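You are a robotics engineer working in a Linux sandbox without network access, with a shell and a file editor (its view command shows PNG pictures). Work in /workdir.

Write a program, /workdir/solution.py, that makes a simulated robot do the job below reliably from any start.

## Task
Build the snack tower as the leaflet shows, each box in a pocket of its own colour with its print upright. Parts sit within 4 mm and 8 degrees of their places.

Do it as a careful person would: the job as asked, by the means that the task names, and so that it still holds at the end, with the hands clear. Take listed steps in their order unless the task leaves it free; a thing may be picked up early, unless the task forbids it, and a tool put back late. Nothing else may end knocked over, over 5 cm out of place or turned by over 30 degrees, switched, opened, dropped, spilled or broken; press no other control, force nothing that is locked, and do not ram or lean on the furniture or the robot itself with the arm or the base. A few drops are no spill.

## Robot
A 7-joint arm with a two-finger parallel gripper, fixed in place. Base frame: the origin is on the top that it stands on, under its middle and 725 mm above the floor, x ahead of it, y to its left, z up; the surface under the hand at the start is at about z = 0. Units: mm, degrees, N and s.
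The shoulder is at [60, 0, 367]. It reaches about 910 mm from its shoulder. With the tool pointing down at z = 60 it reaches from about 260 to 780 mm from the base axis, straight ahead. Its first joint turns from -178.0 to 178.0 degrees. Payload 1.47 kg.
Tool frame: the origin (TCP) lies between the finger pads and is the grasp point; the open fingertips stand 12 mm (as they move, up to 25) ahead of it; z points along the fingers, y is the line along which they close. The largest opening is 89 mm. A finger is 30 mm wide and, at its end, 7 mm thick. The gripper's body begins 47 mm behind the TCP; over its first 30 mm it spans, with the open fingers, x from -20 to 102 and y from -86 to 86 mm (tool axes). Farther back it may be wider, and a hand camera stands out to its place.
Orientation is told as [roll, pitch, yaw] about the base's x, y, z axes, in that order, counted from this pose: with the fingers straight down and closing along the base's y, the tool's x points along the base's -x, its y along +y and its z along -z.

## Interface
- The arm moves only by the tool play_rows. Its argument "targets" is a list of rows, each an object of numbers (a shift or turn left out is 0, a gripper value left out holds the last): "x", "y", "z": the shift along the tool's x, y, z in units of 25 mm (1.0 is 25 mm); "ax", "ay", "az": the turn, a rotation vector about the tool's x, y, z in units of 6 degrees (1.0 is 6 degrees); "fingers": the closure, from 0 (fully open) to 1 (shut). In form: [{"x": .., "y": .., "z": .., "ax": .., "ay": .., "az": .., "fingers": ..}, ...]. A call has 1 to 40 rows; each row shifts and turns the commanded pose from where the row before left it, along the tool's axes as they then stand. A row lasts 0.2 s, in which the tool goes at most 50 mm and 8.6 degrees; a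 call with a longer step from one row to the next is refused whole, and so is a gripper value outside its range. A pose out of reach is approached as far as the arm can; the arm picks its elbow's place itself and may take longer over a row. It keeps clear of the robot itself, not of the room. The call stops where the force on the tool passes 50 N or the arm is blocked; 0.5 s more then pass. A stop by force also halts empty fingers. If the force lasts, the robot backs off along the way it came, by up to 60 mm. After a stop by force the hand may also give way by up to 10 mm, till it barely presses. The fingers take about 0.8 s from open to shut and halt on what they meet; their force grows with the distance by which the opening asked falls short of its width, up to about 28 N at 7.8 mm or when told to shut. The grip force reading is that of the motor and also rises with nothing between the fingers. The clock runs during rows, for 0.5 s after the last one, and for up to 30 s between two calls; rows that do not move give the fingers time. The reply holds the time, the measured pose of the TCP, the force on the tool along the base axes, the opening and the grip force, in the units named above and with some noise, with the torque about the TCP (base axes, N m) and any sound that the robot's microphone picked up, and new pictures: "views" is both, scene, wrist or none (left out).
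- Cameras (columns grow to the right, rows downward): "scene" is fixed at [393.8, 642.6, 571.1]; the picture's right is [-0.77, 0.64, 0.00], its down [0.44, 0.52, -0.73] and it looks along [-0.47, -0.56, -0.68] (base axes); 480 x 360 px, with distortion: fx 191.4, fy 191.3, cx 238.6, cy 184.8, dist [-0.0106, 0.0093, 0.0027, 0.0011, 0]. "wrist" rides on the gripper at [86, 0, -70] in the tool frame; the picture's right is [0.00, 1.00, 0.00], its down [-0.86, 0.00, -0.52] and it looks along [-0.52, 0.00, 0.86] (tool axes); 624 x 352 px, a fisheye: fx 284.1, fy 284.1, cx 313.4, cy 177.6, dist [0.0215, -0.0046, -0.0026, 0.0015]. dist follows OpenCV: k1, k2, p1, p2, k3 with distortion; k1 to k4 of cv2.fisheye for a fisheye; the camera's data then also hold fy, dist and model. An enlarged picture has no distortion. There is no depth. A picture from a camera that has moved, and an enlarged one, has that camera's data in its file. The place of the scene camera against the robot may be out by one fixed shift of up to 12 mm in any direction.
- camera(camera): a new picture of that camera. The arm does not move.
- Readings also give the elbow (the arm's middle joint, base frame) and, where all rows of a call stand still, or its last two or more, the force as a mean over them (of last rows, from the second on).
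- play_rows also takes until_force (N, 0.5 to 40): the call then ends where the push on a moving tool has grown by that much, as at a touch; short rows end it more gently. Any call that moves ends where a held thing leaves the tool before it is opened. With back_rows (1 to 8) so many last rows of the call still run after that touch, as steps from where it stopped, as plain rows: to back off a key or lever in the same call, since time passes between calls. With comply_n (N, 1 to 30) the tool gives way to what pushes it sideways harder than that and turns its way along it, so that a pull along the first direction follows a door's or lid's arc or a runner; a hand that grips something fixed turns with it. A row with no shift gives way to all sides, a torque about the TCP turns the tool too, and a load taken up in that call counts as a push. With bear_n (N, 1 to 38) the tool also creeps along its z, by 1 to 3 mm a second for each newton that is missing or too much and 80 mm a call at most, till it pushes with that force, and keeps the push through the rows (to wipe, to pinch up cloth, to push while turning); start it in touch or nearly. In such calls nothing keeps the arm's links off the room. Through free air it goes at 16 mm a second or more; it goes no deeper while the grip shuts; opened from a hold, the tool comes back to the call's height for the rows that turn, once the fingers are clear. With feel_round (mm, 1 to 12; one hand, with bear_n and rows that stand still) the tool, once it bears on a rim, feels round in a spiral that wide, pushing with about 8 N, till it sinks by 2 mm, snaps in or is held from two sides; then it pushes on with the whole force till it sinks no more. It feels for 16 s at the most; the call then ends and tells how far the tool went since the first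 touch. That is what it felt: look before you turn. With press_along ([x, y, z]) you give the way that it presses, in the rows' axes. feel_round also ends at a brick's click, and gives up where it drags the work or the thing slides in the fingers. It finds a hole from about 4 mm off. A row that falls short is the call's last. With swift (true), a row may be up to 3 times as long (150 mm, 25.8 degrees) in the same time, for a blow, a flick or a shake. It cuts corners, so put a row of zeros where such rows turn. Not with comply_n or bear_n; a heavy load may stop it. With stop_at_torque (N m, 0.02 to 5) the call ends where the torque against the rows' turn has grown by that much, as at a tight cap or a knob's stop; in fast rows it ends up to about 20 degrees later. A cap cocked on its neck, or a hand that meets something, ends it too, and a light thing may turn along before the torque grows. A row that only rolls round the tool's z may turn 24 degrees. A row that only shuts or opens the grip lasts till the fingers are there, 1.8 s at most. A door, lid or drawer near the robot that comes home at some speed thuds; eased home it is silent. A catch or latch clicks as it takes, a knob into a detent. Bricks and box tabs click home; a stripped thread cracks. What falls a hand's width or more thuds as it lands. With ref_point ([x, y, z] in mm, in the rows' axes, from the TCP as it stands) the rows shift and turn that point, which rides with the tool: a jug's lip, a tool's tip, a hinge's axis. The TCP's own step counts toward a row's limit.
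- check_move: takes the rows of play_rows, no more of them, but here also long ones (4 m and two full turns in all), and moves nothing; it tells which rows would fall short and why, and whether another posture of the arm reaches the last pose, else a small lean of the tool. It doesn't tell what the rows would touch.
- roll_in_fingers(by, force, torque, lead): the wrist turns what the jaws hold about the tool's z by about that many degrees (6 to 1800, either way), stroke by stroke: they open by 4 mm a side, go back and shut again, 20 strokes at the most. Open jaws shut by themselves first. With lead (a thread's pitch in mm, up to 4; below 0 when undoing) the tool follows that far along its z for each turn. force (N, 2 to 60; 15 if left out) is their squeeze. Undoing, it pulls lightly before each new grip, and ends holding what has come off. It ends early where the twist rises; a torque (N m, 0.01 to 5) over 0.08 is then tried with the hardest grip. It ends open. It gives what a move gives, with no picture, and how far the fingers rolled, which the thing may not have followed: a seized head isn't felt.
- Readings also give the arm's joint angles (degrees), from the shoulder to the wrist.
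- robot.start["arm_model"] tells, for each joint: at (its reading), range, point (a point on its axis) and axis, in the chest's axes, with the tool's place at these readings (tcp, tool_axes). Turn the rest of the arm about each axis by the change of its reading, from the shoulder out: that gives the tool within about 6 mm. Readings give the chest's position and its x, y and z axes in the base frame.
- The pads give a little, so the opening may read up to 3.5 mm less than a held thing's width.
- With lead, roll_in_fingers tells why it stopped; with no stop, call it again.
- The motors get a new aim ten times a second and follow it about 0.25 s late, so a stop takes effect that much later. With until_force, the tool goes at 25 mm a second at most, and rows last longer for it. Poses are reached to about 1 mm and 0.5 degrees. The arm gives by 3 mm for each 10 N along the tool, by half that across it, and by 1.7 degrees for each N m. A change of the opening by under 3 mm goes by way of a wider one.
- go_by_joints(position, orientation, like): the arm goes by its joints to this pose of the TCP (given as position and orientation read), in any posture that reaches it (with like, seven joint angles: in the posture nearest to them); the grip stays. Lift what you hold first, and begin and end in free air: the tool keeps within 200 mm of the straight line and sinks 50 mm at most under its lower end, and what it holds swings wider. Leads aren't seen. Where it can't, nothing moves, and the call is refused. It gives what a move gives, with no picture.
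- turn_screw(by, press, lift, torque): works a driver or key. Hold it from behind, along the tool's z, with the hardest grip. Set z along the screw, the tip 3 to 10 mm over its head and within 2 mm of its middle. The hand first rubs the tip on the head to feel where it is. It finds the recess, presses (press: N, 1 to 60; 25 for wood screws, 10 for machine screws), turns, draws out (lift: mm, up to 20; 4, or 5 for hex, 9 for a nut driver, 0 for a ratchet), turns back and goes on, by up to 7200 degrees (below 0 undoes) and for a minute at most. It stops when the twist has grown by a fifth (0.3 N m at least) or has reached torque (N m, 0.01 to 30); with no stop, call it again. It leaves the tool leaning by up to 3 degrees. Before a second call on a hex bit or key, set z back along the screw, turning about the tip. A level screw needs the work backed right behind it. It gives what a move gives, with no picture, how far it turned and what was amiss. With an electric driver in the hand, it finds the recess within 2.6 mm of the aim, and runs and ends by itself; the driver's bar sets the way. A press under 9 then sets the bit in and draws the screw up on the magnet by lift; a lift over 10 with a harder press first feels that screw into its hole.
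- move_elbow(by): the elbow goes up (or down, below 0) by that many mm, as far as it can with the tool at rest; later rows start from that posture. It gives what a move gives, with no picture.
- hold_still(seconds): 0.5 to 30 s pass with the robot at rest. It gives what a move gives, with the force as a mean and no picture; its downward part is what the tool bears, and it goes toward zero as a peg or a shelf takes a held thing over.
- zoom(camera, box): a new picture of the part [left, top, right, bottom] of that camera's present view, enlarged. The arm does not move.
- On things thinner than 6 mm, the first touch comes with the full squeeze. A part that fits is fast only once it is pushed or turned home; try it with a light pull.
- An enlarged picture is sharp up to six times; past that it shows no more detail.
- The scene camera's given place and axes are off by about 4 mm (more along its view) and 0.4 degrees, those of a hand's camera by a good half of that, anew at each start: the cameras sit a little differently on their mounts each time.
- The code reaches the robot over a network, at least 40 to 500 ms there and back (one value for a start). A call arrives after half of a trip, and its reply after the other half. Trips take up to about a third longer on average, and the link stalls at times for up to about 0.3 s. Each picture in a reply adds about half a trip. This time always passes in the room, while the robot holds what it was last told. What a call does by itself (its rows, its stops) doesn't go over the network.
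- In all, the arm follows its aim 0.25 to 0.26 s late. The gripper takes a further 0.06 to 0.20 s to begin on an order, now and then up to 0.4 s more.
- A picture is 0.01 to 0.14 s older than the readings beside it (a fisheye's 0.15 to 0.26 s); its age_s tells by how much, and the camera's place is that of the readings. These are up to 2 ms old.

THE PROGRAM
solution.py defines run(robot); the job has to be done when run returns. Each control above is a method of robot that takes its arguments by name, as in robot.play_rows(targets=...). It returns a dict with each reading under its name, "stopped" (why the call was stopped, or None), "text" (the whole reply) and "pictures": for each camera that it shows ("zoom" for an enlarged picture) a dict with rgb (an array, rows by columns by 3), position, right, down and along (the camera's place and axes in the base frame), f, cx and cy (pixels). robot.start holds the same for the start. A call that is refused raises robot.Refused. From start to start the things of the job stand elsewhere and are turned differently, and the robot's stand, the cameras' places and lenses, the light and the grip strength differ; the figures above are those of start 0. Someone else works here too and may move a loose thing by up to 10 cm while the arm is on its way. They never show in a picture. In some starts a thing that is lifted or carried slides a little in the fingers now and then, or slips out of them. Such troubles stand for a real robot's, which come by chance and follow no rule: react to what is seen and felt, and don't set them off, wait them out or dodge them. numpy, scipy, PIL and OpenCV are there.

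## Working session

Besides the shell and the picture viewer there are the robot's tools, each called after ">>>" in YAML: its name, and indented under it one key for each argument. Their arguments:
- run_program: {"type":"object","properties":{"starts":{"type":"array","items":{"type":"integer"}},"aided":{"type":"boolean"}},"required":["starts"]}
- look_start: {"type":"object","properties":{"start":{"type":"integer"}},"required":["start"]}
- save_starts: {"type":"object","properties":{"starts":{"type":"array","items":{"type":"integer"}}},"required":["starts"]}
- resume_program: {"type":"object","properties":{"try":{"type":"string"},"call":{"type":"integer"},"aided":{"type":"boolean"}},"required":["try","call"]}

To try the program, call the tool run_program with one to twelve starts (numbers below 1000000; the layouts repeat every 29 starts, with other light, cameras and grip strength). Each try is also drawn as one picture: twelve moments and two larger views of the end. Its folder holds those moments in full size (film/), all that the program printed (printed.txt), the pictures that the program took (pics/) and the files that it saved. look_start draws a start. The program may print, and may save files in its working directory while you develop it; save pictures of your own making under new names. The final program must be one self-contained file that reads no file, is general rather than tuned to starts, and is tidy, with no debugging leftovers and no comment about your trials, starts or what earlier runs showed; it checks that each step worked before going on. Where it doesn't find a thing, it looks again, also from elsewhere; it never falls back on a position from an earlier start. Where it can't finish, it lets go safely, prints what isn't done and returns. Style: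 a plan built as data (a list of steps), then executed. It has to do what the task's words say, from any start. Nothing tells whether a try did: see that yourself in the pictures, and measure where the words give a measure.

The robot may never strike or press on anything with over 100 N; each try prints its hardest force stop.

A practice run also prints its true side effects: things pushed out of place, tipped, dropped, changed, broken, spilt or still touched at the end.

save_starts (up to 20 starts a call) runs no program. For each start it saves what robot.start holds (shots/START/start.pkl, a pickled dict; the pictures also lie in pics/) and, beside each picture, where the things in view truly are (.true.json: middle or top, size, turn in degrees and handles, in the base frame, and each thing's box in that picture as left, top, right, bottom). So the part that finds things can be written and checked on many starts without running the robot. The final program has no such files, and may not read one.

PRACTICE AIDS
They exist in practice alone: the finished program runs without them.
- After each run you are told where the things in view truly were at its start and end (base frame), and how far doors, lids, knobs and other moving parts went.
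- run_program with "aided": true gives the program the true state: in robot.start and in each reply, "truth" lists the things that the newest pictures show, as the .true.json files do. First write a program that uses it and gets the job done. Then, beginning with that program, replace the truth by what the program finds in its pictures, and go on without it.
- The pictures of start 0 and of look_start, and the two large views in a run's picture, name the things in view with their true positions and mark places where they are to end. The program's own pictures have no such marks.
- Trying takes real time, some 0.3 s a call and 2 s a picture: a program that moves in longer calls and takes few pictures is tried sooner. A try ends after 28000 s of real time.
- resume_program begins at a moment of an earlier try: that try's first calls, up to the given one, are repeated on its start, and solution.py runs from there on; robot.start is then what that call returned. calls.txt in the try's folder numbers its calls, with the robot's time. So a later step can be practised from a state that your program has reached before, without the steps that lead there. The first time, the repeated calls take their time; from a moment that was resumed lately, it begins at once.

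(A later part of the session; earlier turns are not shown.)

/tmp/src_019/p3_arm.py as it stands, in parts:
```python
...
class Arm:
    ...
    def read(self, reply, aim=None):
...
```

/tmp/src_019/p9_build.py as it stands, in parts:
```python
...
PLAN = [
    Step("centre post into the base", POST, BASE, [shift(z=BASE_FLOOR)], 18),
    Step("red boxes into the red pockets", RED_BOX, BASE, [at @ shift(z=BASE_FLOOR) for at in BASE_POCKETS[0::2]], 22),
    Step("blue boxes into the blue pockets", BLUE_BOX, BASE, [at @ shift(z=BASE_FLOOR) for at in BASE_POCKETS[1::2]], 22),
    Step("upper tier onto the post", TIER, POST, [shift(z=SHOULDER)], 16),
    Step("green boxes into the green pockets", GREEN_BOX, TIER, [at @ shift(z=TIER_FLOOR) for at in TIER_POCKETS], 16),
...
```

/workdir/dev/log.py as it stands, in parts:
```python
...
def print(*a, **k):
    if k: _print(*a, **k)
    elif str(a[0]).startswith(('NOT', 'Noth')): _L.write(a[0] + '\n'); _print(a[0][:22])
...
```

View /tmp/e1.png

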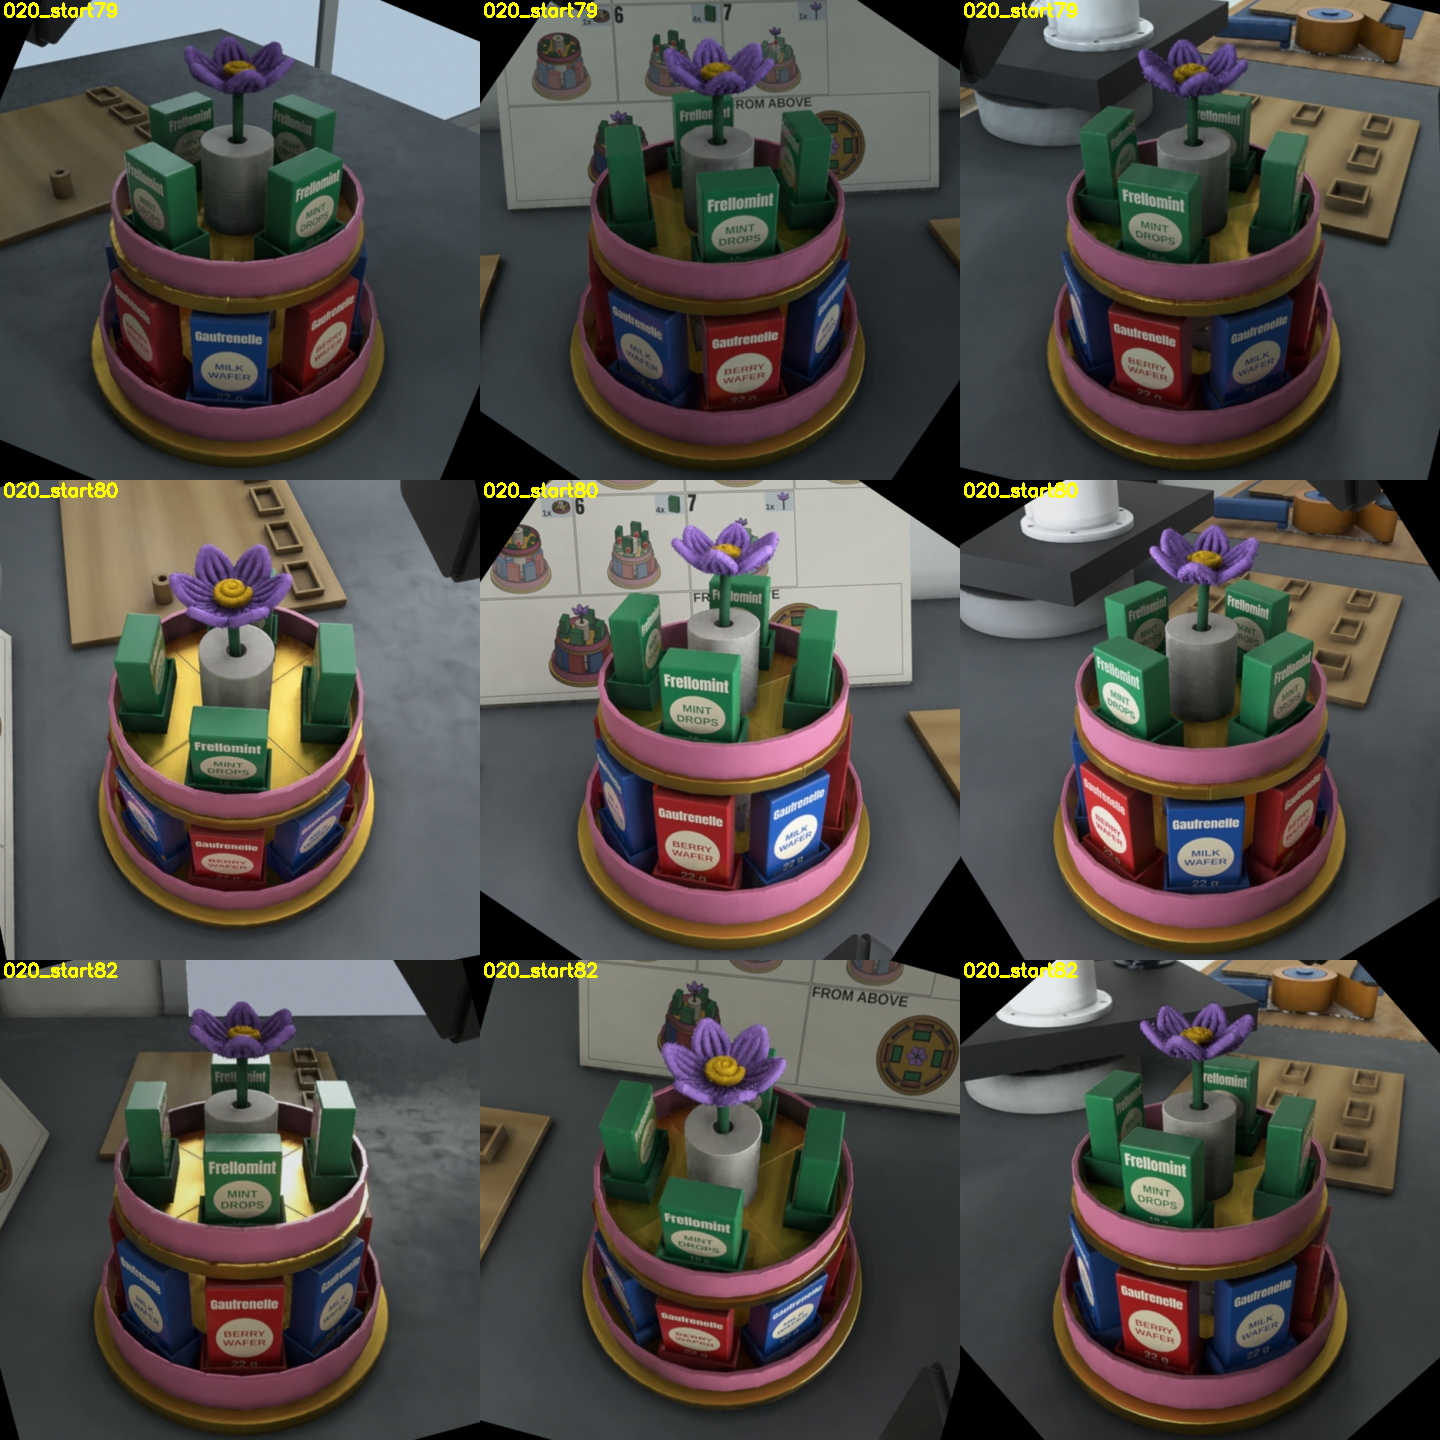

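View /tmp/e2.png

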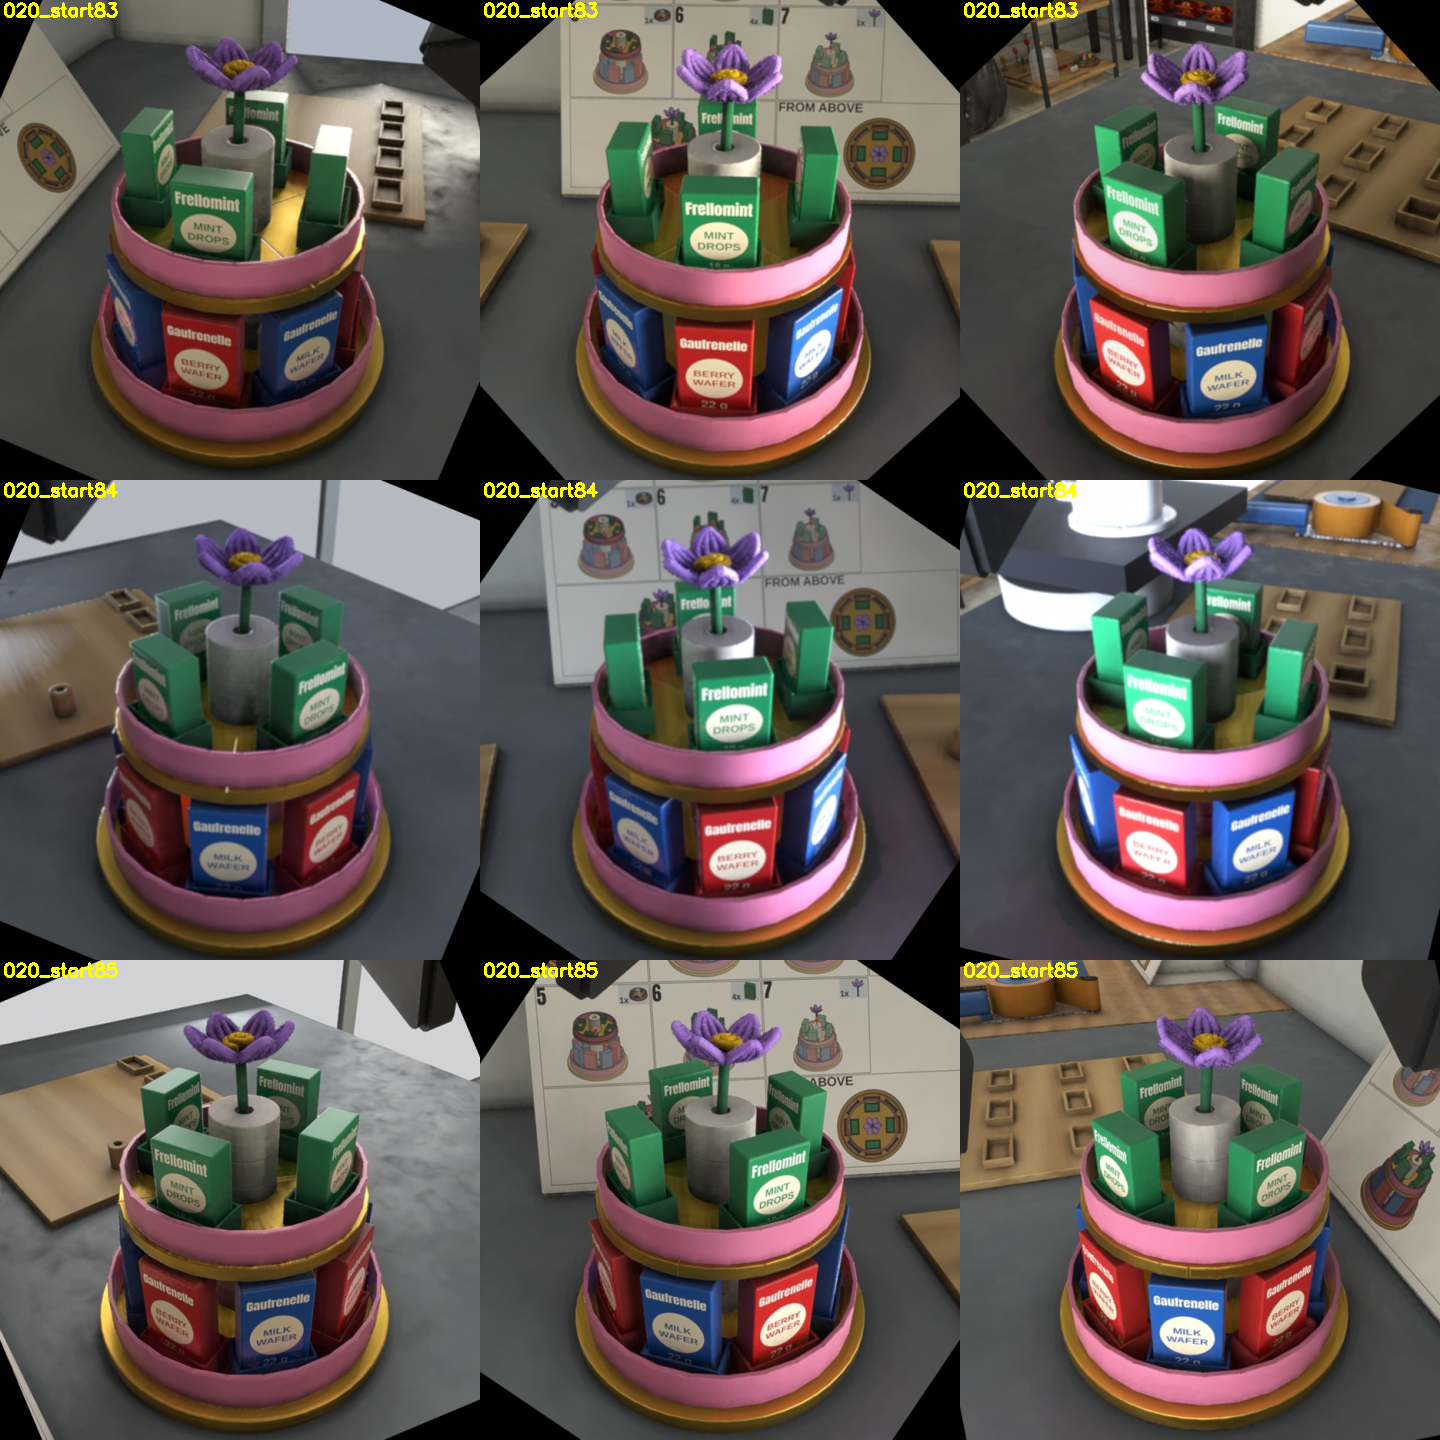

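View /tmp/e3.png

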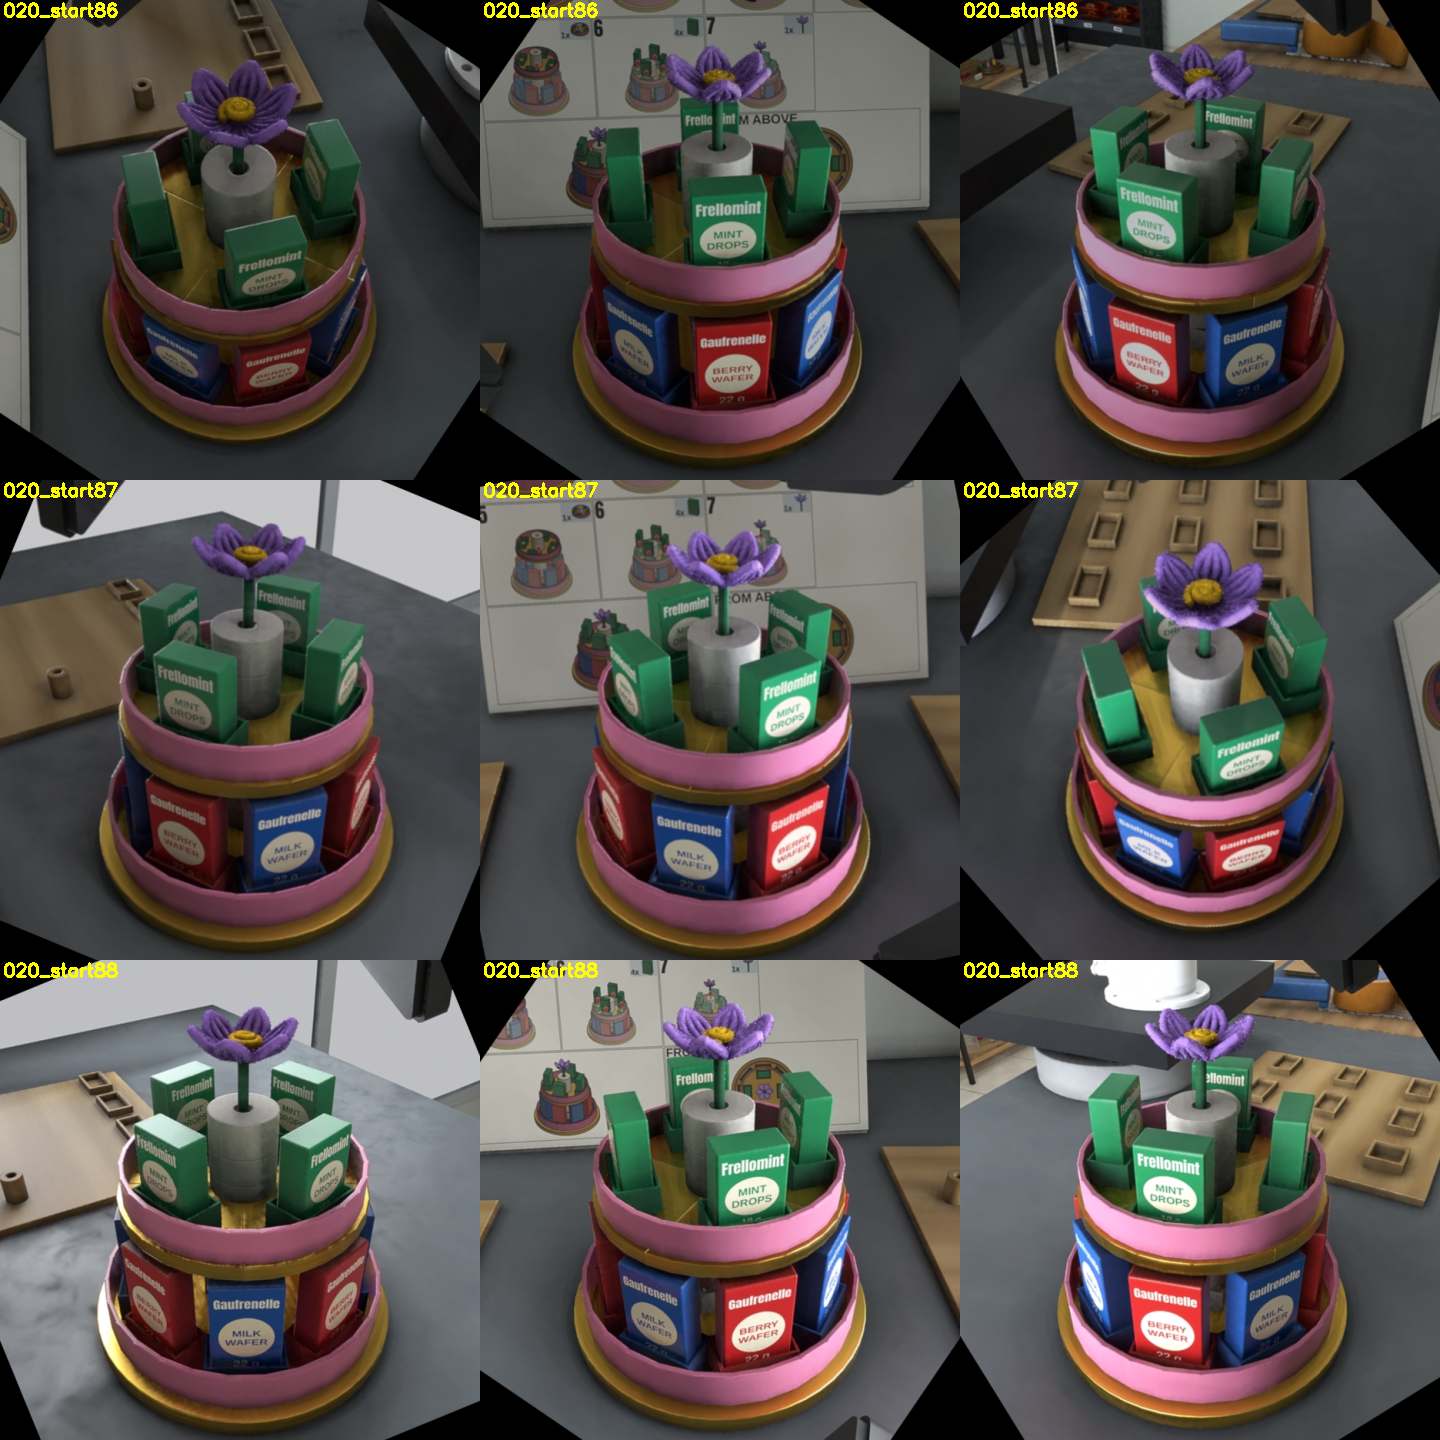

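View /tmp/e4.png

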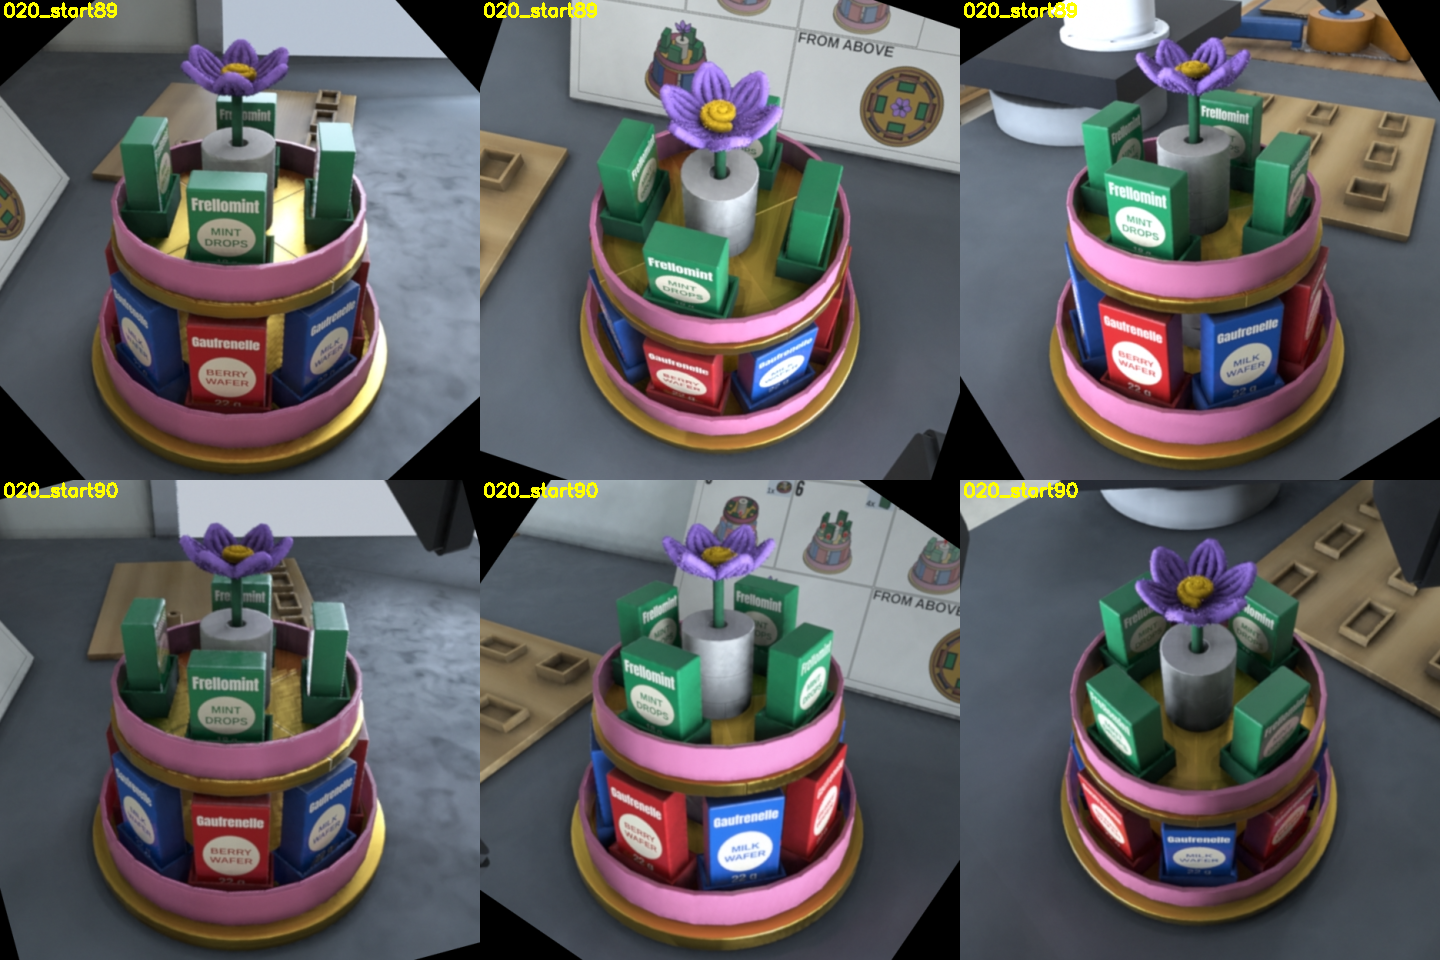

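```bash
cd /workdir; cat dev/log.py; cat dev/stemtest.py; grep -l "flower topper wasn't gripped" runs/*/log.txt runs/*/printed.txt 2>/dev/null
```

```text
# ======== development logging only
import pickle, traceback, os
_L = open('log.txt', 'w'); _S = dict(n=0, truth=None, pending=None, B=None, t0=time.time())
def _log(*a):
    B = _S['B']; print(f"[{B.arm.reply['clock']:.0f}s v{_S['n']}]", *a, file=_L, flush=True)
def _r(x, n=1): return np.round(np.asarray(x, float), n).tolist()
def _err(th):
    T = [t for t in (_S['truth'] or []) if t['name'] == th.kind.name]
    if not T: return ''
    t = min(T, key=lambda t: norm(np.array(t['centre']) - th.middle)); per = 360 / th.kind.fold
    return f" ERR{_r(th.middle - t['centre'])} tilt{float(tilt_of(th.pose)):.1f}/{t['tilt']} yaw{(yaw_of(th.pose) - t['yaw'] + per / 2) % per - per / 2:.1f}"
def _desc(th): return f"{th.kind.name[:6]}{_r(th.middle, 0)}t{float(tilt_of(th.pose)):.0f}{'L' if th.leans else ''}"
def _flush():
    if _S['pending'] is None: return
    n, v = _S['pending']; _S['pending'] = None; W = _S['B'].world
    im = np.clip(v.raw[..., ::-1] * 1.3, 0, 255).astype(np.uint8).copy()
    if W:
        for th in W.things:
            px, d = v.project(th.middle)
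            if d < 0 or not v.shows(px, -200) or th.kind in FIXTURES: continue
            P = carry(th.pose, contour_of(th, v, W.solids(th), float(max(1, 4 * d / v.f))).points); uv, d = v.project(P)
            for u in uv[(d > 5) & v.shows(uv, 0)]: im[int(round(u[1])), int(round(u[0]))] = (0, 255, 255)
    cv2.putText(im, str(n), (4, 20), 0, .7, (0, 255, 255), 2); cv2.imwrite(f'v{n:03d}.jpg', im, [1, 88])
class _Robot:
    def __init__(s, r): s.r = r; s.start = r.start; s.Refused = r.Refused
    def __getattr__(s, name):
        def call(**k):
            _flush()
            if time.time() - _S['t0'] > 4500: raise RuntimeError('dev cutoff')
            try: out = getattr(s.r, name)(**k)
            except s.Refused as e: _log('  REFUSED', name, e, _r(k.get('like', []), 0), _r(np.degrees(_S['B'].arm.q), 0)); raise
            if name == 'zoom': _S['truth'] = out.get('truth'); _S.setdefault('all', []).append(_S['truth'])
            elif out.get('stopped') and _S['B'] and 'as much as was asked' not in out['stopped']: _log('  STOP', name, out['stopped'][:110], _r(out['force']), _r(out['position']))
            elif out.get('stopped') and _S['B'] and k.get('until_force', 0) == 5: _log('  touch', _r(out['force']), _r(out['position']))
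            if name == 'go_by_joints' and np.abs(np.array(out['joint angles']) - k['like']).max() > 6: _log('  JOINTS', _r(out['joint angles'], 0), 'like', _r(k['like'], 0))
            if 'thud' in out.get('text', '') or 'clatter' in out.get('text', ''): _log('  SOUND', [l for l in out['text'].split('\n') if 'thud' in l or 'clatter' in l][0][:120])
            return out
        return call
def _wrap(cls, name, after, before=None):
    f = getattr(cls, name)
    def g(self, *a, **k):
        t = time.process_time(); pre = before(self, *a) if before else None
        out = f(self, *a, **k); _S['dt'] = time.process_time() - t; _S['pre'] = pre; after(self, out, *a); return out
    setattr(cls, name, g)
def _state():
    B = _S['B']; W = B.world
    return dict(table=W.table, things=[(t.kind.name, t.pose, t.leans, W.things.index(t.carrier) if t.carrier in W.things else None) for t in W.things], gains=B.eyes.lens.gains, error=B.eyes.lens.error, q=B.arm.q, width=B.arm.width, hold=B.hold, held=W.things.index(B.held) if B.held in W.things else None) if W else {}
_views = []
def _shot(self, v, *a):
    _S['n'] += 1; _S['pending'] = (_S['n'], v)
    p = v.reported
    pickle.dump(dict(rgb=cv2.imencode('.jpg', v.raw, [1, 97, cv2.IMWRITE_JPEG_SAMPLING_FACTOR, cv2.IMWRITE_JPEG_SAMPLING_FACTOR_444])[1], position=p[:3, 3], right=p[:3, 0], down=p[:3, 1], along=p[:3, 2], f=v.f, cx=v.centre[0], cy=v.centre[1], truth=_S['truth'], tool=self.arm.pose, width=self.arm.width, state=_state()), open(f"p{_S['n']:03d}.pkl", 'wb'))
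_wrap(Eyes, 'shoot', _shot)
_fit = fit
def fit(*a, **k):
    _S['fit'] = _fit(*a, **k); return _S['fit']
_wrap(World, 'best_sighting', lambda s, o, *a: setattr(s, 'last', o))
_wrap(World, 'discover', lambda s, o, kind, *a: _log('discover', kind.name, _desc(s.last.thing) if o else 'FAIL ' + _desc(s.last.thing), _r(s.last[1:], 2), f"{_S['dt']:.1f}s"))
_wrap(World, 'track', lambda s, o, th, *a: _log('  track', _desc(th), o, _r(_S['fit'], 2), 'moved', _r(apart(_S['pre'], th.pose)), _err(th)), lambda s, th, *a: th.pose.copy())
_wrap(World, 'print_side', lambda s, o, *a: _log('  print', _r(o, 3)))
_wrap(World, 'forget', lambda s, o, th: _log('forget', _desc(th)))
_wrap(Builder, 'calibrate', lambda s, o, *a: _log('lens', _r(s.eyes.lens.error[:3, 3], 2), _r(np.degrees(rotvec_of(s.eyes.lens.error)), 2), _r(s.eyes.lens.gains, 2), _r(_S['fit'], 2), 'table', _r(s.world.table[:2, 3]), _r(yaw_of(s.world.table))))
def _mv(s, m, th, *a):
    if m is None: return _log('PLAN none', _desc(th), f"{_S['dt']:.1f}s")
    _log('PLAN', _desc(th), f"cost {m.cost:.1f} w{m.width:.0f} lean {180 - tilt_of(th.pose @ m.grasp):.0f}/{180 - tilt_of(m.goal @ m.grasp):.0f} to {_r(m.goal[:3, 3], 0)} t{float(tilt_of(m.goal)):.0f} {_S['dt']:.1f}s")
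_wrap(Planner, 'transfer', _mv)
def _mh(s, o, v):
    d = s.hold @ shift(z=s.held.kind.half[2]); p = _S['pre'] @ shift(z=s.held.kind.half[2])
    _log('  hold', _r(_S['fit'], 2), 'd', _r(d[:3, 3] - p[:3, 3]), _r(np.degrees(rotvec_of(d @ inverse(p)))), 'w', s.arm.width, _err(s.held))
_wrap(Builder, 'measure_hold', _mh, lambda s, v: s.hold.copy())
_wrap(Builder, 'lower', lambda s, o, tool, *a: _log('  lower short', _r(o), 'off', _r(s.arm.pose[:2, 3] - tool[:2, 3]), 'F', _r(s.arm.reply['force'])))
_wrap(Builder, 'carrier_pose', lambda s, o, step, v: _log('  carrier', _r(_S['fit'], 2), 'd', _r(apart(o, s.world.all_of(step.carrier)[0].pose)), _err(Thing(step.carrier, o))))
_wrap(World, 'find_again', lambda s, o, th, *a: _log('FIND_AGAIN', _desc(th), _r(apart(_S['pre'], th.pose)), _err(th)), lambda s, th, *a: th.pose.copy())
_wrap(Router, 'find', lambda s, o, *a: (o is None or _S['dt'] > 6) and _log('  route', 'NOWAY' if o is None else len(o), f"{_S['dt']:.1f}s"))
_rec = Builder.recover
def _recover(s, trouble): _log('TROUBLE', trouble); return _rec(s, trouble)
Builder.recover = _recover
_init = Builder.__init__
def _binit(s, robot): _init(s, robot); _S['B'] = s
Builder.__init__ = _binit
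_run = run
_print = print
def print(*a, **k):
    if k: _print(*a, **k)
    elif str(a[0]).startswith(('NOT', 'Noth')): _L.write(a[0] + '\n'); _print(a[0][:22])
_tr = {}
def _final():
    B = _S['B']; T = {}
    for t in _S.get('all', [])[-3:]:
        for x in t or []: T[(x['name'], tuple(x['centre']))] = x
    T = list(T.values()); base = [t for t in T if t['name'] == 'tower base']
    if not base: return
    F = shift(*base[-1]['centre'][:2]) @ turn('z', base[-1]['yaw']); out = []
    for step in PLAN:
        up = {BASE: 0, POST: 12, TIER: 96}[step.carrier]
        for seat in step.seats:
            c = (F @ shift(z=up) @ seat @ shift(z=step.kind.half[2]))[:3, 3]
            near = [t for t in T if t['name'] == step.kind.name and norm(t['centre'] - c) < 30]
            out.append(step.kind.name[:3] + (f"{norm((near[-1]['centre'] - c)[:2]):.1f}/{near[-1]['centre'][2] - c[2]:.0f}/{near[-1]['tilt']}" if near else '?'))
    _log('FINAL', ' '.join(out))
def run(robot):
    try: _run(_Robot(robot))
    except Exception:
        _L.write(traceback.format_exc()); raise
    finally:
        _flush(); _final(); _log('END real', round(time.time() - _S['t0']), 'cpu', round(time.process_time())); pickle.dump(_state(), open('end.pkl', 'wb'))


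# ======== development only: before the last step, lay the flower down and move it once by its stem
_adv = Builder.advance; _all = GRIPS[FLOWER]
def _advance(s, step):
    if step.kind is FLOWER and s.world.all_of(FLOWER) and not _S.get('laid'):
        _S['laid'] = 1; th = s.world.all_of(FLOWER)[0]; s.examine(th)
        if tilt_of(th.pose) < 20:
            m = s.planner.transfer(th, [s.planner.asides(th)[1]]); s.take(th, m); s.carry_to(m.to_set); s.set_down(m.goal)
        GRIPS[FLOWER] = _all[-1:]; square_grasps.cache_clear()
        try: s.move(th)
        finally: GRIPS[FLOWER] = _all; square_grasps.cache_clear()
    else: _adv(s, step)
Builder.advance = _advance
runs/014_start28/log.txt
runs/018_start4/log.txt
runs/020_start81/printed.txt
```

```bash
cd /workdir; grep -h -i -A6 "flower" runs/015_start3[0-3]/log.txt | cut -c1-260 | tail -60; ls runs | sed 's/_.*//' | uniq -c
```

```text
[386s v4] discover wafer board FAIL wafer [225.0, 80.0, 10.0]t0 [0.0, 0.0, 0.0] 0.2s
[386s v4] discover red wafer box FAIL red wa[88.0, 28.0, 40.0]t0 [0.0, 0.0, 0.0] 4.1s
[386s v4] discover blue wafer box FAIL blue w[88.0, 28.0, 40.0]t0 [0.0, 0.0, 0.0] 4.4s
[386s v4] discover green mint box FAIL green [73.0, 22.0, 28.0]t0 [0.0, 0.0, 0.0] 3.6s
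[386s v4] discover flower topper FAIL flower[88.0, 28.0, 35.0]t0 [0.0, 0.0, 0.0] 6.4s
[386s v4] discover centre post FAIL centre[103.0, 34.0, 50.0]t0 [0.0, 0.0, 0.0] 6.2s
[386s v4]   track tower [430.0, -19.0, 19.0]t0 None [0.0, 0.0] moved [0.0, 0.0]  ERR[-1.1, 0.5, 0.0] tilt0.0/0 yaw-0.3
[386s v4] discover upper tier FAIL upper [142.0, 48.0, 29.0]t0 [0.0, 0.0, 0.0] 0.2s
[386s v4] discover wafer board FAIL wafer [225.0, 80.0, 10.0]t0 [0.0, 0.0, 0.0] 0.1s
[386s v4] discover red wafer box FAIL red wa[88.0, 28.0, 40.0]t0 [0.0, 0.0, 0.0] 1.4s
[386s v4] discover blue wafer box FAIL blue w[88.0, 28.0, 40.0]t0 [0.0, 0.0, 0.0] 1.3s
--
[386s v4] discover flower topper FAIL flower[88.0, 28.0, 35.0]t0 [0.0, 0.0, 0.0] 2.2s
[386s v4] discover centre post FAIL centre[103.0, 34.0, 50.0]t0 [0.0, 0.0, 0.0] 2.0s
[386s v4] discover upper tier FAIL upper [142.0, 48.0, 29.0]t0 [0.0, 0.0, 0.0] 0.5s
[386s v4] discover wafer board FAIL wafer [225.0, 80.0, 10.0]t0 [0.0, 0.0, 0.0] 0.2s
[386s v4] discover red wafer box FAIL red wa[88.0, 28.0, 40.0]t0 [0.0, 0.0, 0.0] 4.2s
[386s v4] discover blue wafer box FAIL blue w[88.0, 28.0, 40.0]t0 [0.0, 0.0, 0.0] 4.5s
[386s v4] discover green mint box FAIL green [73.0, 22.0, 28.0]t0 [0.0, 0.0, 0.0] 3.9s
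[386s v4] discover flower topper FAIL flower[88.0, 28.0, 35.0]t0 [0.0, 0.0, 0.0] 7.2s
[386s v4] discover centre post FAIL centre[103.0, 34.0, 50.0]t0 [0.0, 0.0, 0.0] 7.1s
[386s v4]   track tower [430.0, -19.0, 19.0]t0 None [0.0, 0.0] moved [0.0, 0.0]  ERR[-1.1, 0.5, 0.0] tilt0.0/0 yaw-0.3
[386s v4] discover upper tier FAIL upper [142.0, 48.0, 29.0]t0 [0.0, 0.0, 0.0] 0.2s
[386s v4] discover wafer board FAIL wafer [225.0, 80.0, 10.0]t0 [0.0, 0.0, 0.0] 0.1s
[386s v4] discover red wafer box FAIL red wa[88.0, 28.0, 40.0]t0 [0.0, 0.0, 0.0] 1.5s
[386s v4] discover blue wafer box FAIL blue w[88.0, 28.0, 40.0]t0 [0.0, 0.0, 0.0] 1.5s
--
[386s v4] discover flower topper FAIL flower[88.0, 28.0, 35.0]t0 [0.0, 0.0, 0.0] 2.5s
[386s v4] discover centre post FAIL centre[103.0, 34.0, 50.0]t0 [0.0, 0.0, 0.0] 2.3s
[386s v4] discover upper tier FAIL upper [142.0, 48.0, 29.0]t0 [0.0, 0.0, 0.0] 0.5s
[386s v4] discover wafer board FAIL wafer [225.0, 80.0, 10.0]t0 [0.0, 0.0, 0.0] 0.3s
[386s v4] discover red wafer box FAIL red wa[88.0, 28.0, 40.0]t0 [0.0, 0.0, 0.0] 4.2s
[386s v4] discover blue wafer box FAIL blue w[88.0, 28.0, 40.0]t0 [0.0, 0.0, 0.0] 4.1s
[386s v4] discover green mint box FAIL green [73.0, 22.0, 28.0]t0 [0.0, 0.0, 0.0] 3.5s
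[386s v4] discover flower topper FAIL flower[88.0, 28.0, 35.0]t0 [0.0, 0.0, 0.0] 6.4s
[386s v4] discover centre post FAIL centre[103.0, 34.0, 50.0]t0 [0.0, 0.0, 0.0] 6.2s
[386s v4]   track tower [430.0, -19.0, 19.0]t0 None [0.0, 0.0] moved [0.0, 0.0]  ERR[-1.1, 0.5, 0.0] tilt0.0/0 yaw-0.3
[386s v4] discover upper tier FAIL upper [142.0, 48.0, 29.0]t0 [0.0, 0.0, 0.0] 0.2s
[386s v4] discover wafer board FAIL wafer [225.0, 80.0, 10.0]t0 [0.0, 0.0, 0.0] 0.1s
[386s v4] discover red wafer box FAIL red wa[88.0, 28.0, 40.0]t0 [0.0, 0.0, 0.0] 1.4s
[386s v4] discover blue wafer box FAIL blue w[88.0, 28.0, 40.0]t0 [0.0, 0.0, 0.0] 1.4s
--
[386s v4] discover flower topper FAIL flower[88.0, 28.0, 35.0]t0 [0.0, 0.0, 0.0] 2.4s
[386s v4] discover centre post FAIL centre[103.0, 34.0, 50.0]t0 [0.0, 0.0, 0.0] 2.1s
[386s v4] discover upper tier FAIL upper [142.0, 48.0, 29.0]t0 [0.0, 0.0, 0.0] 0.5s
[386s v4] discover wafer board FAIL wafer [225.0, 80.0, 10.0]t0 [0.0, 0.0, 0.0] 0.2s
[386s v4] discover red wafer box FAIL red wa[88.0, 28.0, 40.0]t0 [0.0, 0.0, 0.0] 4.1s
[386s v4] discover blue wafer box FAIL blue w[88.0, 28.0, 40.0]t0 [0.0, 0.0, 0.0] 4.0s
[386s v4] discover green mint box FAIL green [73.0, 22.0, 28.0]t0 [0.0, 0.0, 0.0] 3.5s
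[386s v4] discover flower topper FAIL flower[88.0, 28.0, 35.0]t0 [0.0, 0.0, 0.0] 6.1s
[386s v4] discover centre post FAIL centre[103.0, 34.0, 50.0]t0 [0.0, 0.0, 0.0] 6.3s
[386s v4] TROUBLE a centre post can't be found
NOT DONE: centre post into the base
NOT DONE: red boxes into the red pockets
NOT DONE: blue boxes into the blue pockets
NOT DONE: upper tier onto the post
--
NOT DONE: flower into the tier's hub
[386s v4] FINAL cen? red? red? red? red? blu? blu? blu? blu? upp? gre? gre? gre? gre? flo?
[386s v4] END real 2721 cpu 1752
      1 002
      1 004
      1 005
      1 006
      4 007
      3 008
      2 009
      1 010
      8 011
     12 012
      1 013
     12 014
     12 015
     12 016
     12 017
      6 018
     12 019
     12 020
```

```bash
cd /workdir; cat > dev/fl.py <<'EOF'
import glob,re,pickle,numpy as np
for f in sorted(glob.glob('runs/01[4-9]_*/log.txt')):
    L=open(f).read().split('\n')
    for i,l in enumerate(L):
        m=re.search(r'v(\d+)\] PLAN flower(\[.*?\])t(\d+)L? cost ([\d.]+) w(\d+) lean (\d+)/(\d+)',l)
        if not m or m[5]=='6': continue
        nxt=''
        for k in L[i+1:i+12]:
            if ' hold ' in k: h=re.search(r"d (\[.*?\]) (\[.*?\]) w ([\d.]+)",k); nxt=f'{h[1]} {h[2]} w{h[3]}'; break
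            if 'TROUBLE' in k: nxt=k.split('TROUBLE')[1][:40]; break
        print(f[5:-8].replace('_start','_'),'v'+m[1],'t'+m[3],'w'+m[5],m[6]+'/'+m[7],nxt)
EOF
python3 dev/fl.py | sort -k4,4 -k3,3 -k5,5 | cut -c1-90
```

```text
014_11 v15 t0 w52 15/15 
014_11 v160 t0 w52 15/15 [0.88, 128.0] d [-0.7, 0.2, -1.4] [0.7, 0.3, 0.4] w50.6
014_21 v135 t0 w52 15/15 [0.85, 136.0] d [0.9, 1.1, 0.2] [-1.3, -0.3, 1.1] w50.8
014_21 v15 t0 w52 15/15 [0.77, 69.0] d [-0.2, 0.5, 1.8] [-0.1, -1.7, 0.2] w41.5
014_22 v96 t0 w52 15/15 [0.86, 109.0] d [0.5, -0.3, -0.5] [0.2, 0.1, -0.8] w51.1
014_24 v15 t0 w52 15/15 
014_26 v110 t0 w52 15/15 [0.88, 131.0] d [0.8, 1.1, -1.1] [0.2, -0.1, -0.6] w51.3
014_28 v109 t0 w52 15/15  the flower topper wasn't gripped well
014_28 v15 t0 w52 15/15 [0.81, 76.0] d [-0.6, -0.5, 1.1] [-0.9, -0.5, -0.1] w41.8
014_5 v100 t0 w52 15/15 [0.88, 127.0] d [1.4, 0.2, -0.9] [-0.2, 0.2, -0.4] w51.9
014_7 v15 t0 w52 15/15 [0.8, 69.0] d [-1.2, -0.3, -1.1] [-0.1, 0.0, -0.5] w41.2
014_7 v92 t0 w52 15/15 [0.87, 133.0] d [-0.8, -0.0, 0.2] [-0.2, 0.2, 0.2] w51.0
014_9 v117 t0 w52 15/15 [0.82, 131.0] d [0.8, -0.1, -1.0] [-0.4, -0.3, 0.3] w51.9
014_9 v15 t0 w52 15/15 [0.9, 60.0] d [-0.4, -0.3, -0.9] [1.3, -1.1, -1.2] w41.5
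015_29 v100 t0 w52 15/15 [0.87, 113.0] d [0.1, 0.1, -0.8] [0.0, 0.5, -0.0] w52.2
015_38 v104 t0 w52 15/15 [0.83, 139.0] d [0.9, -0.3, -0.9] [-0.2, -0.6, 0.2] w51.8
015_42 v99 t0 w52 15/15 [0.86, 133.0] d [0.3, -0.5, -0.6] [0.3, -0.1, 0.2] w50.7
015_44 v97 t0 w52 15/15 [0.83, 115.0] d [0.7, -0.3, -1.9] [0.5, 0.7, -0.0] w51.9
015_47 v98 t0 w52 15/15 [0.81, 111.0] d [0.3, 0.0, -0.8] [0.5, -0.3, 0.4] w50.7
015_50 v98 t0 w52 15/15 [0.83, 131.0] d [0.2, 1.2, 0.0] [-0.3, -0.3, 1.2] w50.7
015_53 v114 t0 w52 15/15 [0.86, 125.0] d [0.4, -0.8, -1.0] [-0.2, -0.5, -0.1] w51.4
015_54 v103 t0 w52 15/15 [0.27, 127.0] d [2.1, 2.7, -2.8] [-6.3, -0.2, 0.2] w50.4
016_31 v103 t0 w52 15/15 [0.85, 129.0] d [0.5, 0.3, -0.6] [-0.4, -0.6, -0.4] w51.7
016_33 v141 t0 w52 15/15 [0.89, 125.0] d [0.3, -0.6, -1.0] [-0.6, -0.4, -0.4] w51.2
016_34 v109 t0 w52 15/15 [0.87, 129.0] d [0.9, 0.3, 0.0] [-0.3, -0.3, -0.5] w51.9
016_35 v138 t0 w52 15/15 [0.88, 131.0] d [0.2, -0.8, -0.2] [-1.2, -0.4, -0.9] w51.2
016_37 v92 t0 w52 15/15 [0.86, 123.0] d [0.1, -0.4, -1.0] [-0.0, -0.1, -0.7] w50.7
016_40 v144 t0 w52 15/15 [0.85, 122.0] d [0.0, 0.6, -0.1] [-0.1, -0.4, 0.3] w50.6
016_45 v108 t0 w52 15/15 [0.84, 123.0] d [0.7, -1.1, -1.2] [-0.3, -0.4, -0.7] w51.3
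016_46 v135 t0 w52 15/15 [0.87, 135.0] d [0.7, -0.0, -0.5] [-0.5, -0.3, -0.1] w51.9
016_48 v125 t0 w52 15/15 [0.86, 131.0] d [0.2, 1.0, -1.0] [0.3, 0.3, -0.7] w51.7
017_55 v112 t0 w52 15/15 [0.14, 130.0] d [-0.1, -0.2, -1.2] [0.6, -0.1, 0.0] w51.0
017_57 v130 t0 w52 15/15 [0.13, 132.0] d [0.1, 0.2, -0.0] [0.9, 0.4, -0.1] w50.6
017_58 v93 t0 w52 15/15 [0.2, 127.0] d [0.3, -1.0, -2.8] [2.9, -0.3, -0.4] w51.7
017_60 v113 t0 w52 15/15 -INJECT flower topper 0.41 [338.0, -507.
017_61 v126 t0 w52 15/15 [0.28, 121.0] d [0.2, -0.7, -0.2] [0.1, -0.5, 0.4] w51.4
017_62 v97 t0 w52 15/15 [0.17, 130.0] d [-0.1, 0.2, -0.4] [-1.1, -0.1, -0.2] w51.3
017_63 v104 t0 w52 15/15 -INJECT flower topper 1.0 [324.0, -281.0
017_64 v109 t0 w52 15/15 [0.2, 134.0] d [0.5, 0.5, -0.2] [-0.6, 0.4, -0.8] w51.1
017_65 v105 t0 w52 15/15 [0.24, 121.0] d [-0.1, 1.0, -0.3] [-0.1, -0.4, -0.0] w50.9
015_52 v93 t0 w52 30/30 [0.81, 132.0] d [1.4, 0.7, -0.2] [-2.1, 0.1, -0.3] w51.0
014_27 v116 t61 w52 18/75 [0.81, 121.0] d [-0.5, -0.2, -0.4] [-0.3, 0.8, -0.1] w51.6
017_56 v135 t61 w52 18/75 [0.2, 135.0] d [1.0, -0.8, 0.0] [-1.1, -0.3, 0.5] w51.3
018_4 v20 t0 w58 30/40  the flower topper wasn't gripped well
019_67 v101 t0 w58 30/40 [0.02, 165.0] d [-0.2, 0.5, -0.4] [-0.3, -0.2, 0.1] w57.5
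019_72 v89 t0 w58 30/40 [0.02, 151.0] d [0.6, -0.8, -0.4] [0.3, -0.3, -0.3] w57.6
019_73 v101 t0 w58 30/40 [0.02, 157.0] d [-0.1, -0.6, -0.4] [-0.2, -0.0, -0.3] w56.7
018_1 v21 t0 w58 45/25 [0.67, 129.0] d [1.9, -0.4, -1.2] [0.7, -0.3, 0.7] w56.9
018_12 v22 t0 w58 45/25  the flower topper isn't where it was
018_17 v20 t0 w58 45/25 [0.67, 120.0] d [0.7, 0.8, 0.5] [-1.1, 0.9, -0.7] w56.8
018_21 v22 t0 w58 45/25 [0.68, 125.0] d [0.8, -0.2, -0.9] [-0.5, 0.4, 0.4] w56.8
018_8 v20 t0 w58 45/25 [0.67, 121.0] d [-0.7, -0.9, 2.0] [-0.1, 0.1, -0.3] w57.2
019_69 v96 t0 w58 45/25 [0.59, 117.0] d [0.1, -0.1, 0.0] [-0.2, 0.3, 0.3] w56.8
019_70 v110 t0 w58 45/25 [0.67, 121.0] d [-0.7, 2.7, -0.8] [-3.1, -1.4, 3.7] w57.5
019_71 v100 t0 w58 45/25 [0.56, 119.0] d [-0.4, -0.3, 0.2] [-0.1, -0.2, -0.4] w57.9
019_74 v96 t0 w58 45/25 [0.66, 124.0] d [0.0, 0.1, -0.5] [-0.1, -0.0, 0.4] w57.7
019_75 v91 t0 w58 45/25 [0.64, 127.0] d [-1.0, -0.6, 0.2] [0.1, 0.2, -1.0] w58.1
019_76 v87 t0 w58 45/25 [0.02, 155.0] d [-0.4, -0.2, 0.8] [-0.2, 0.2, 0.1] w57.8
019_77 v109 t0 w58 45/25 [0.7, 122.0] d [-1.3, -0.6, 0.0] [-1.1, -0.0, 1.5] w57.7
019_78 v87 t0 w58 45/25 [0.65, 126.0] d [-1.7, -0.8, 0.5] [-0.0, 1.3, 0.5] w56.9
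014_27 v15 t61 w58 47/35 [0.78, 71.0] d [0.7, 1.0, -0.9] [-0.3, -0.5, -1.0] w42.1
017_59 v141 t70 w58 10/60 [0.38, 92.0] d [0.3, -1.4, -2.0] [3.4, -1.2, -0.5] w57.6
014_28 v120 t70 w58 25/45 [0.77, 126.0] d [2.2, -0.4, -1.3] [-2.9, -0.3, -1.2] w56.9
015_43 v94 t70 w58 25/45 [0.31, 115.0] d [1.1, 0.6, -0.4] [-1.5, 0.4, -0.7] w56.8
018_17 v48 t70 w58 25/45 [0.48, 115.0] d [0.6, 0.8, -1.0] [-0.9, -1.4, 0.3] w56.6
018_21 v57 t70 w58 25/45 [0.38, 132.0] d [1.1, 1.6, -1.6] [-3.2, -1.9, -0.3] w57.2
018_8 v36 t70 w58 25/45 [0.18, 118.0] d [0.3, 0.3, -1.7] [-0.9, -2.1, 0.5] w56.6
014_28 v115 t70 w58 35/35 [0.99, 133.0] d [-0.8, -0.8, 1.6] [-0.1, 1.0, 0.2] w57.3
015_39 v99 t70 w58 40/30 [0.82, 148.0] d [1.6, 1.1, 0.8] [-0.3, 0.1, -0.4] w57.7
016_30 v113 t70 w58 40/30 [0.81, 132.0] d [3.0, -0.9, -0.2] [1.8, 0.3, 1.3] w56.8
017_59 v135 t70 w58 40/30 -INJECT flower topper 0.66 [78.0, -496.0
018_1 v36 t70 w58 40/30 [0.37, 149.0] d [1.3, 0.0, -0.8] [-1.7, 0.0, -1.9] w57.0
018_17 v42 t70 w58 40/30  the held thing left the tool; the comma
019_67 v111 t70 w58 40/30 [0.45, 152.0] d [1.5, 0.3, -1.9] [1.2, 0.2, 0.5] w57.6
019_68 v101 t70 w58 40/30 [0.52, 153.0] d [0.7, 0.7, -0.3] [0.2, 0.4, 0.9] w57.6
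019_69 v106 t70 w58 40/30 [0.59, 156.0] d [1.6, -0.1, 0.4] [-2.2, -0.0, -2.5] w56.6
019_70 v120 t70 w58 40/30 [0.55, 153.0] d [1.5, -0.7, -0.7] [1.3, 0.0, 1.5] w57.5
019_71 v110 t70 w58 40/30 [0.54, 156.0] d [1.1, -2.5, 0.7] [3.2, -0.4, 2.0] w57.5
019_72 v99 t70 w58 40/30 [0.51, 153.0] d [1.3, -2.3, -0.8] [3.1, -0.4, 2.2] w57.6
019_73 v111 t70 w58 40/30 [0.51, 154.0] d [0.4, 1.9, -1.5] [-0.8, 0.6, -0.9] w57.1
019_74 v106 t70 w58 40/30 [0.55, 148.0] d [1.3, -3.3, 0.4] [3.6, -0.6, 2.6] w57.5
019_75 v101 t70 w58 40/30 [0.64, 148.0] d [1.0, 0.5, 0.6] [-1.2, -0.4, -0.7] w57.6
019_76 v97 t70 w58 40/30 [0.54, 152.0] d [1.7, -1.0, -0.6] [2.0, 0.4, 1.8] w57.4
019_77 v119 t70 w58 40/30 [0.59, 155.0] d [1.4, -2.4, 1.1] [3.5, -0.1, 2.0] w57.7
019_78 v97 t70 w58 40/30 [0.61, 158.0] d [1.8, 0.1, -0.2] [-0.5, 0.3, -0.6] w56.9
```

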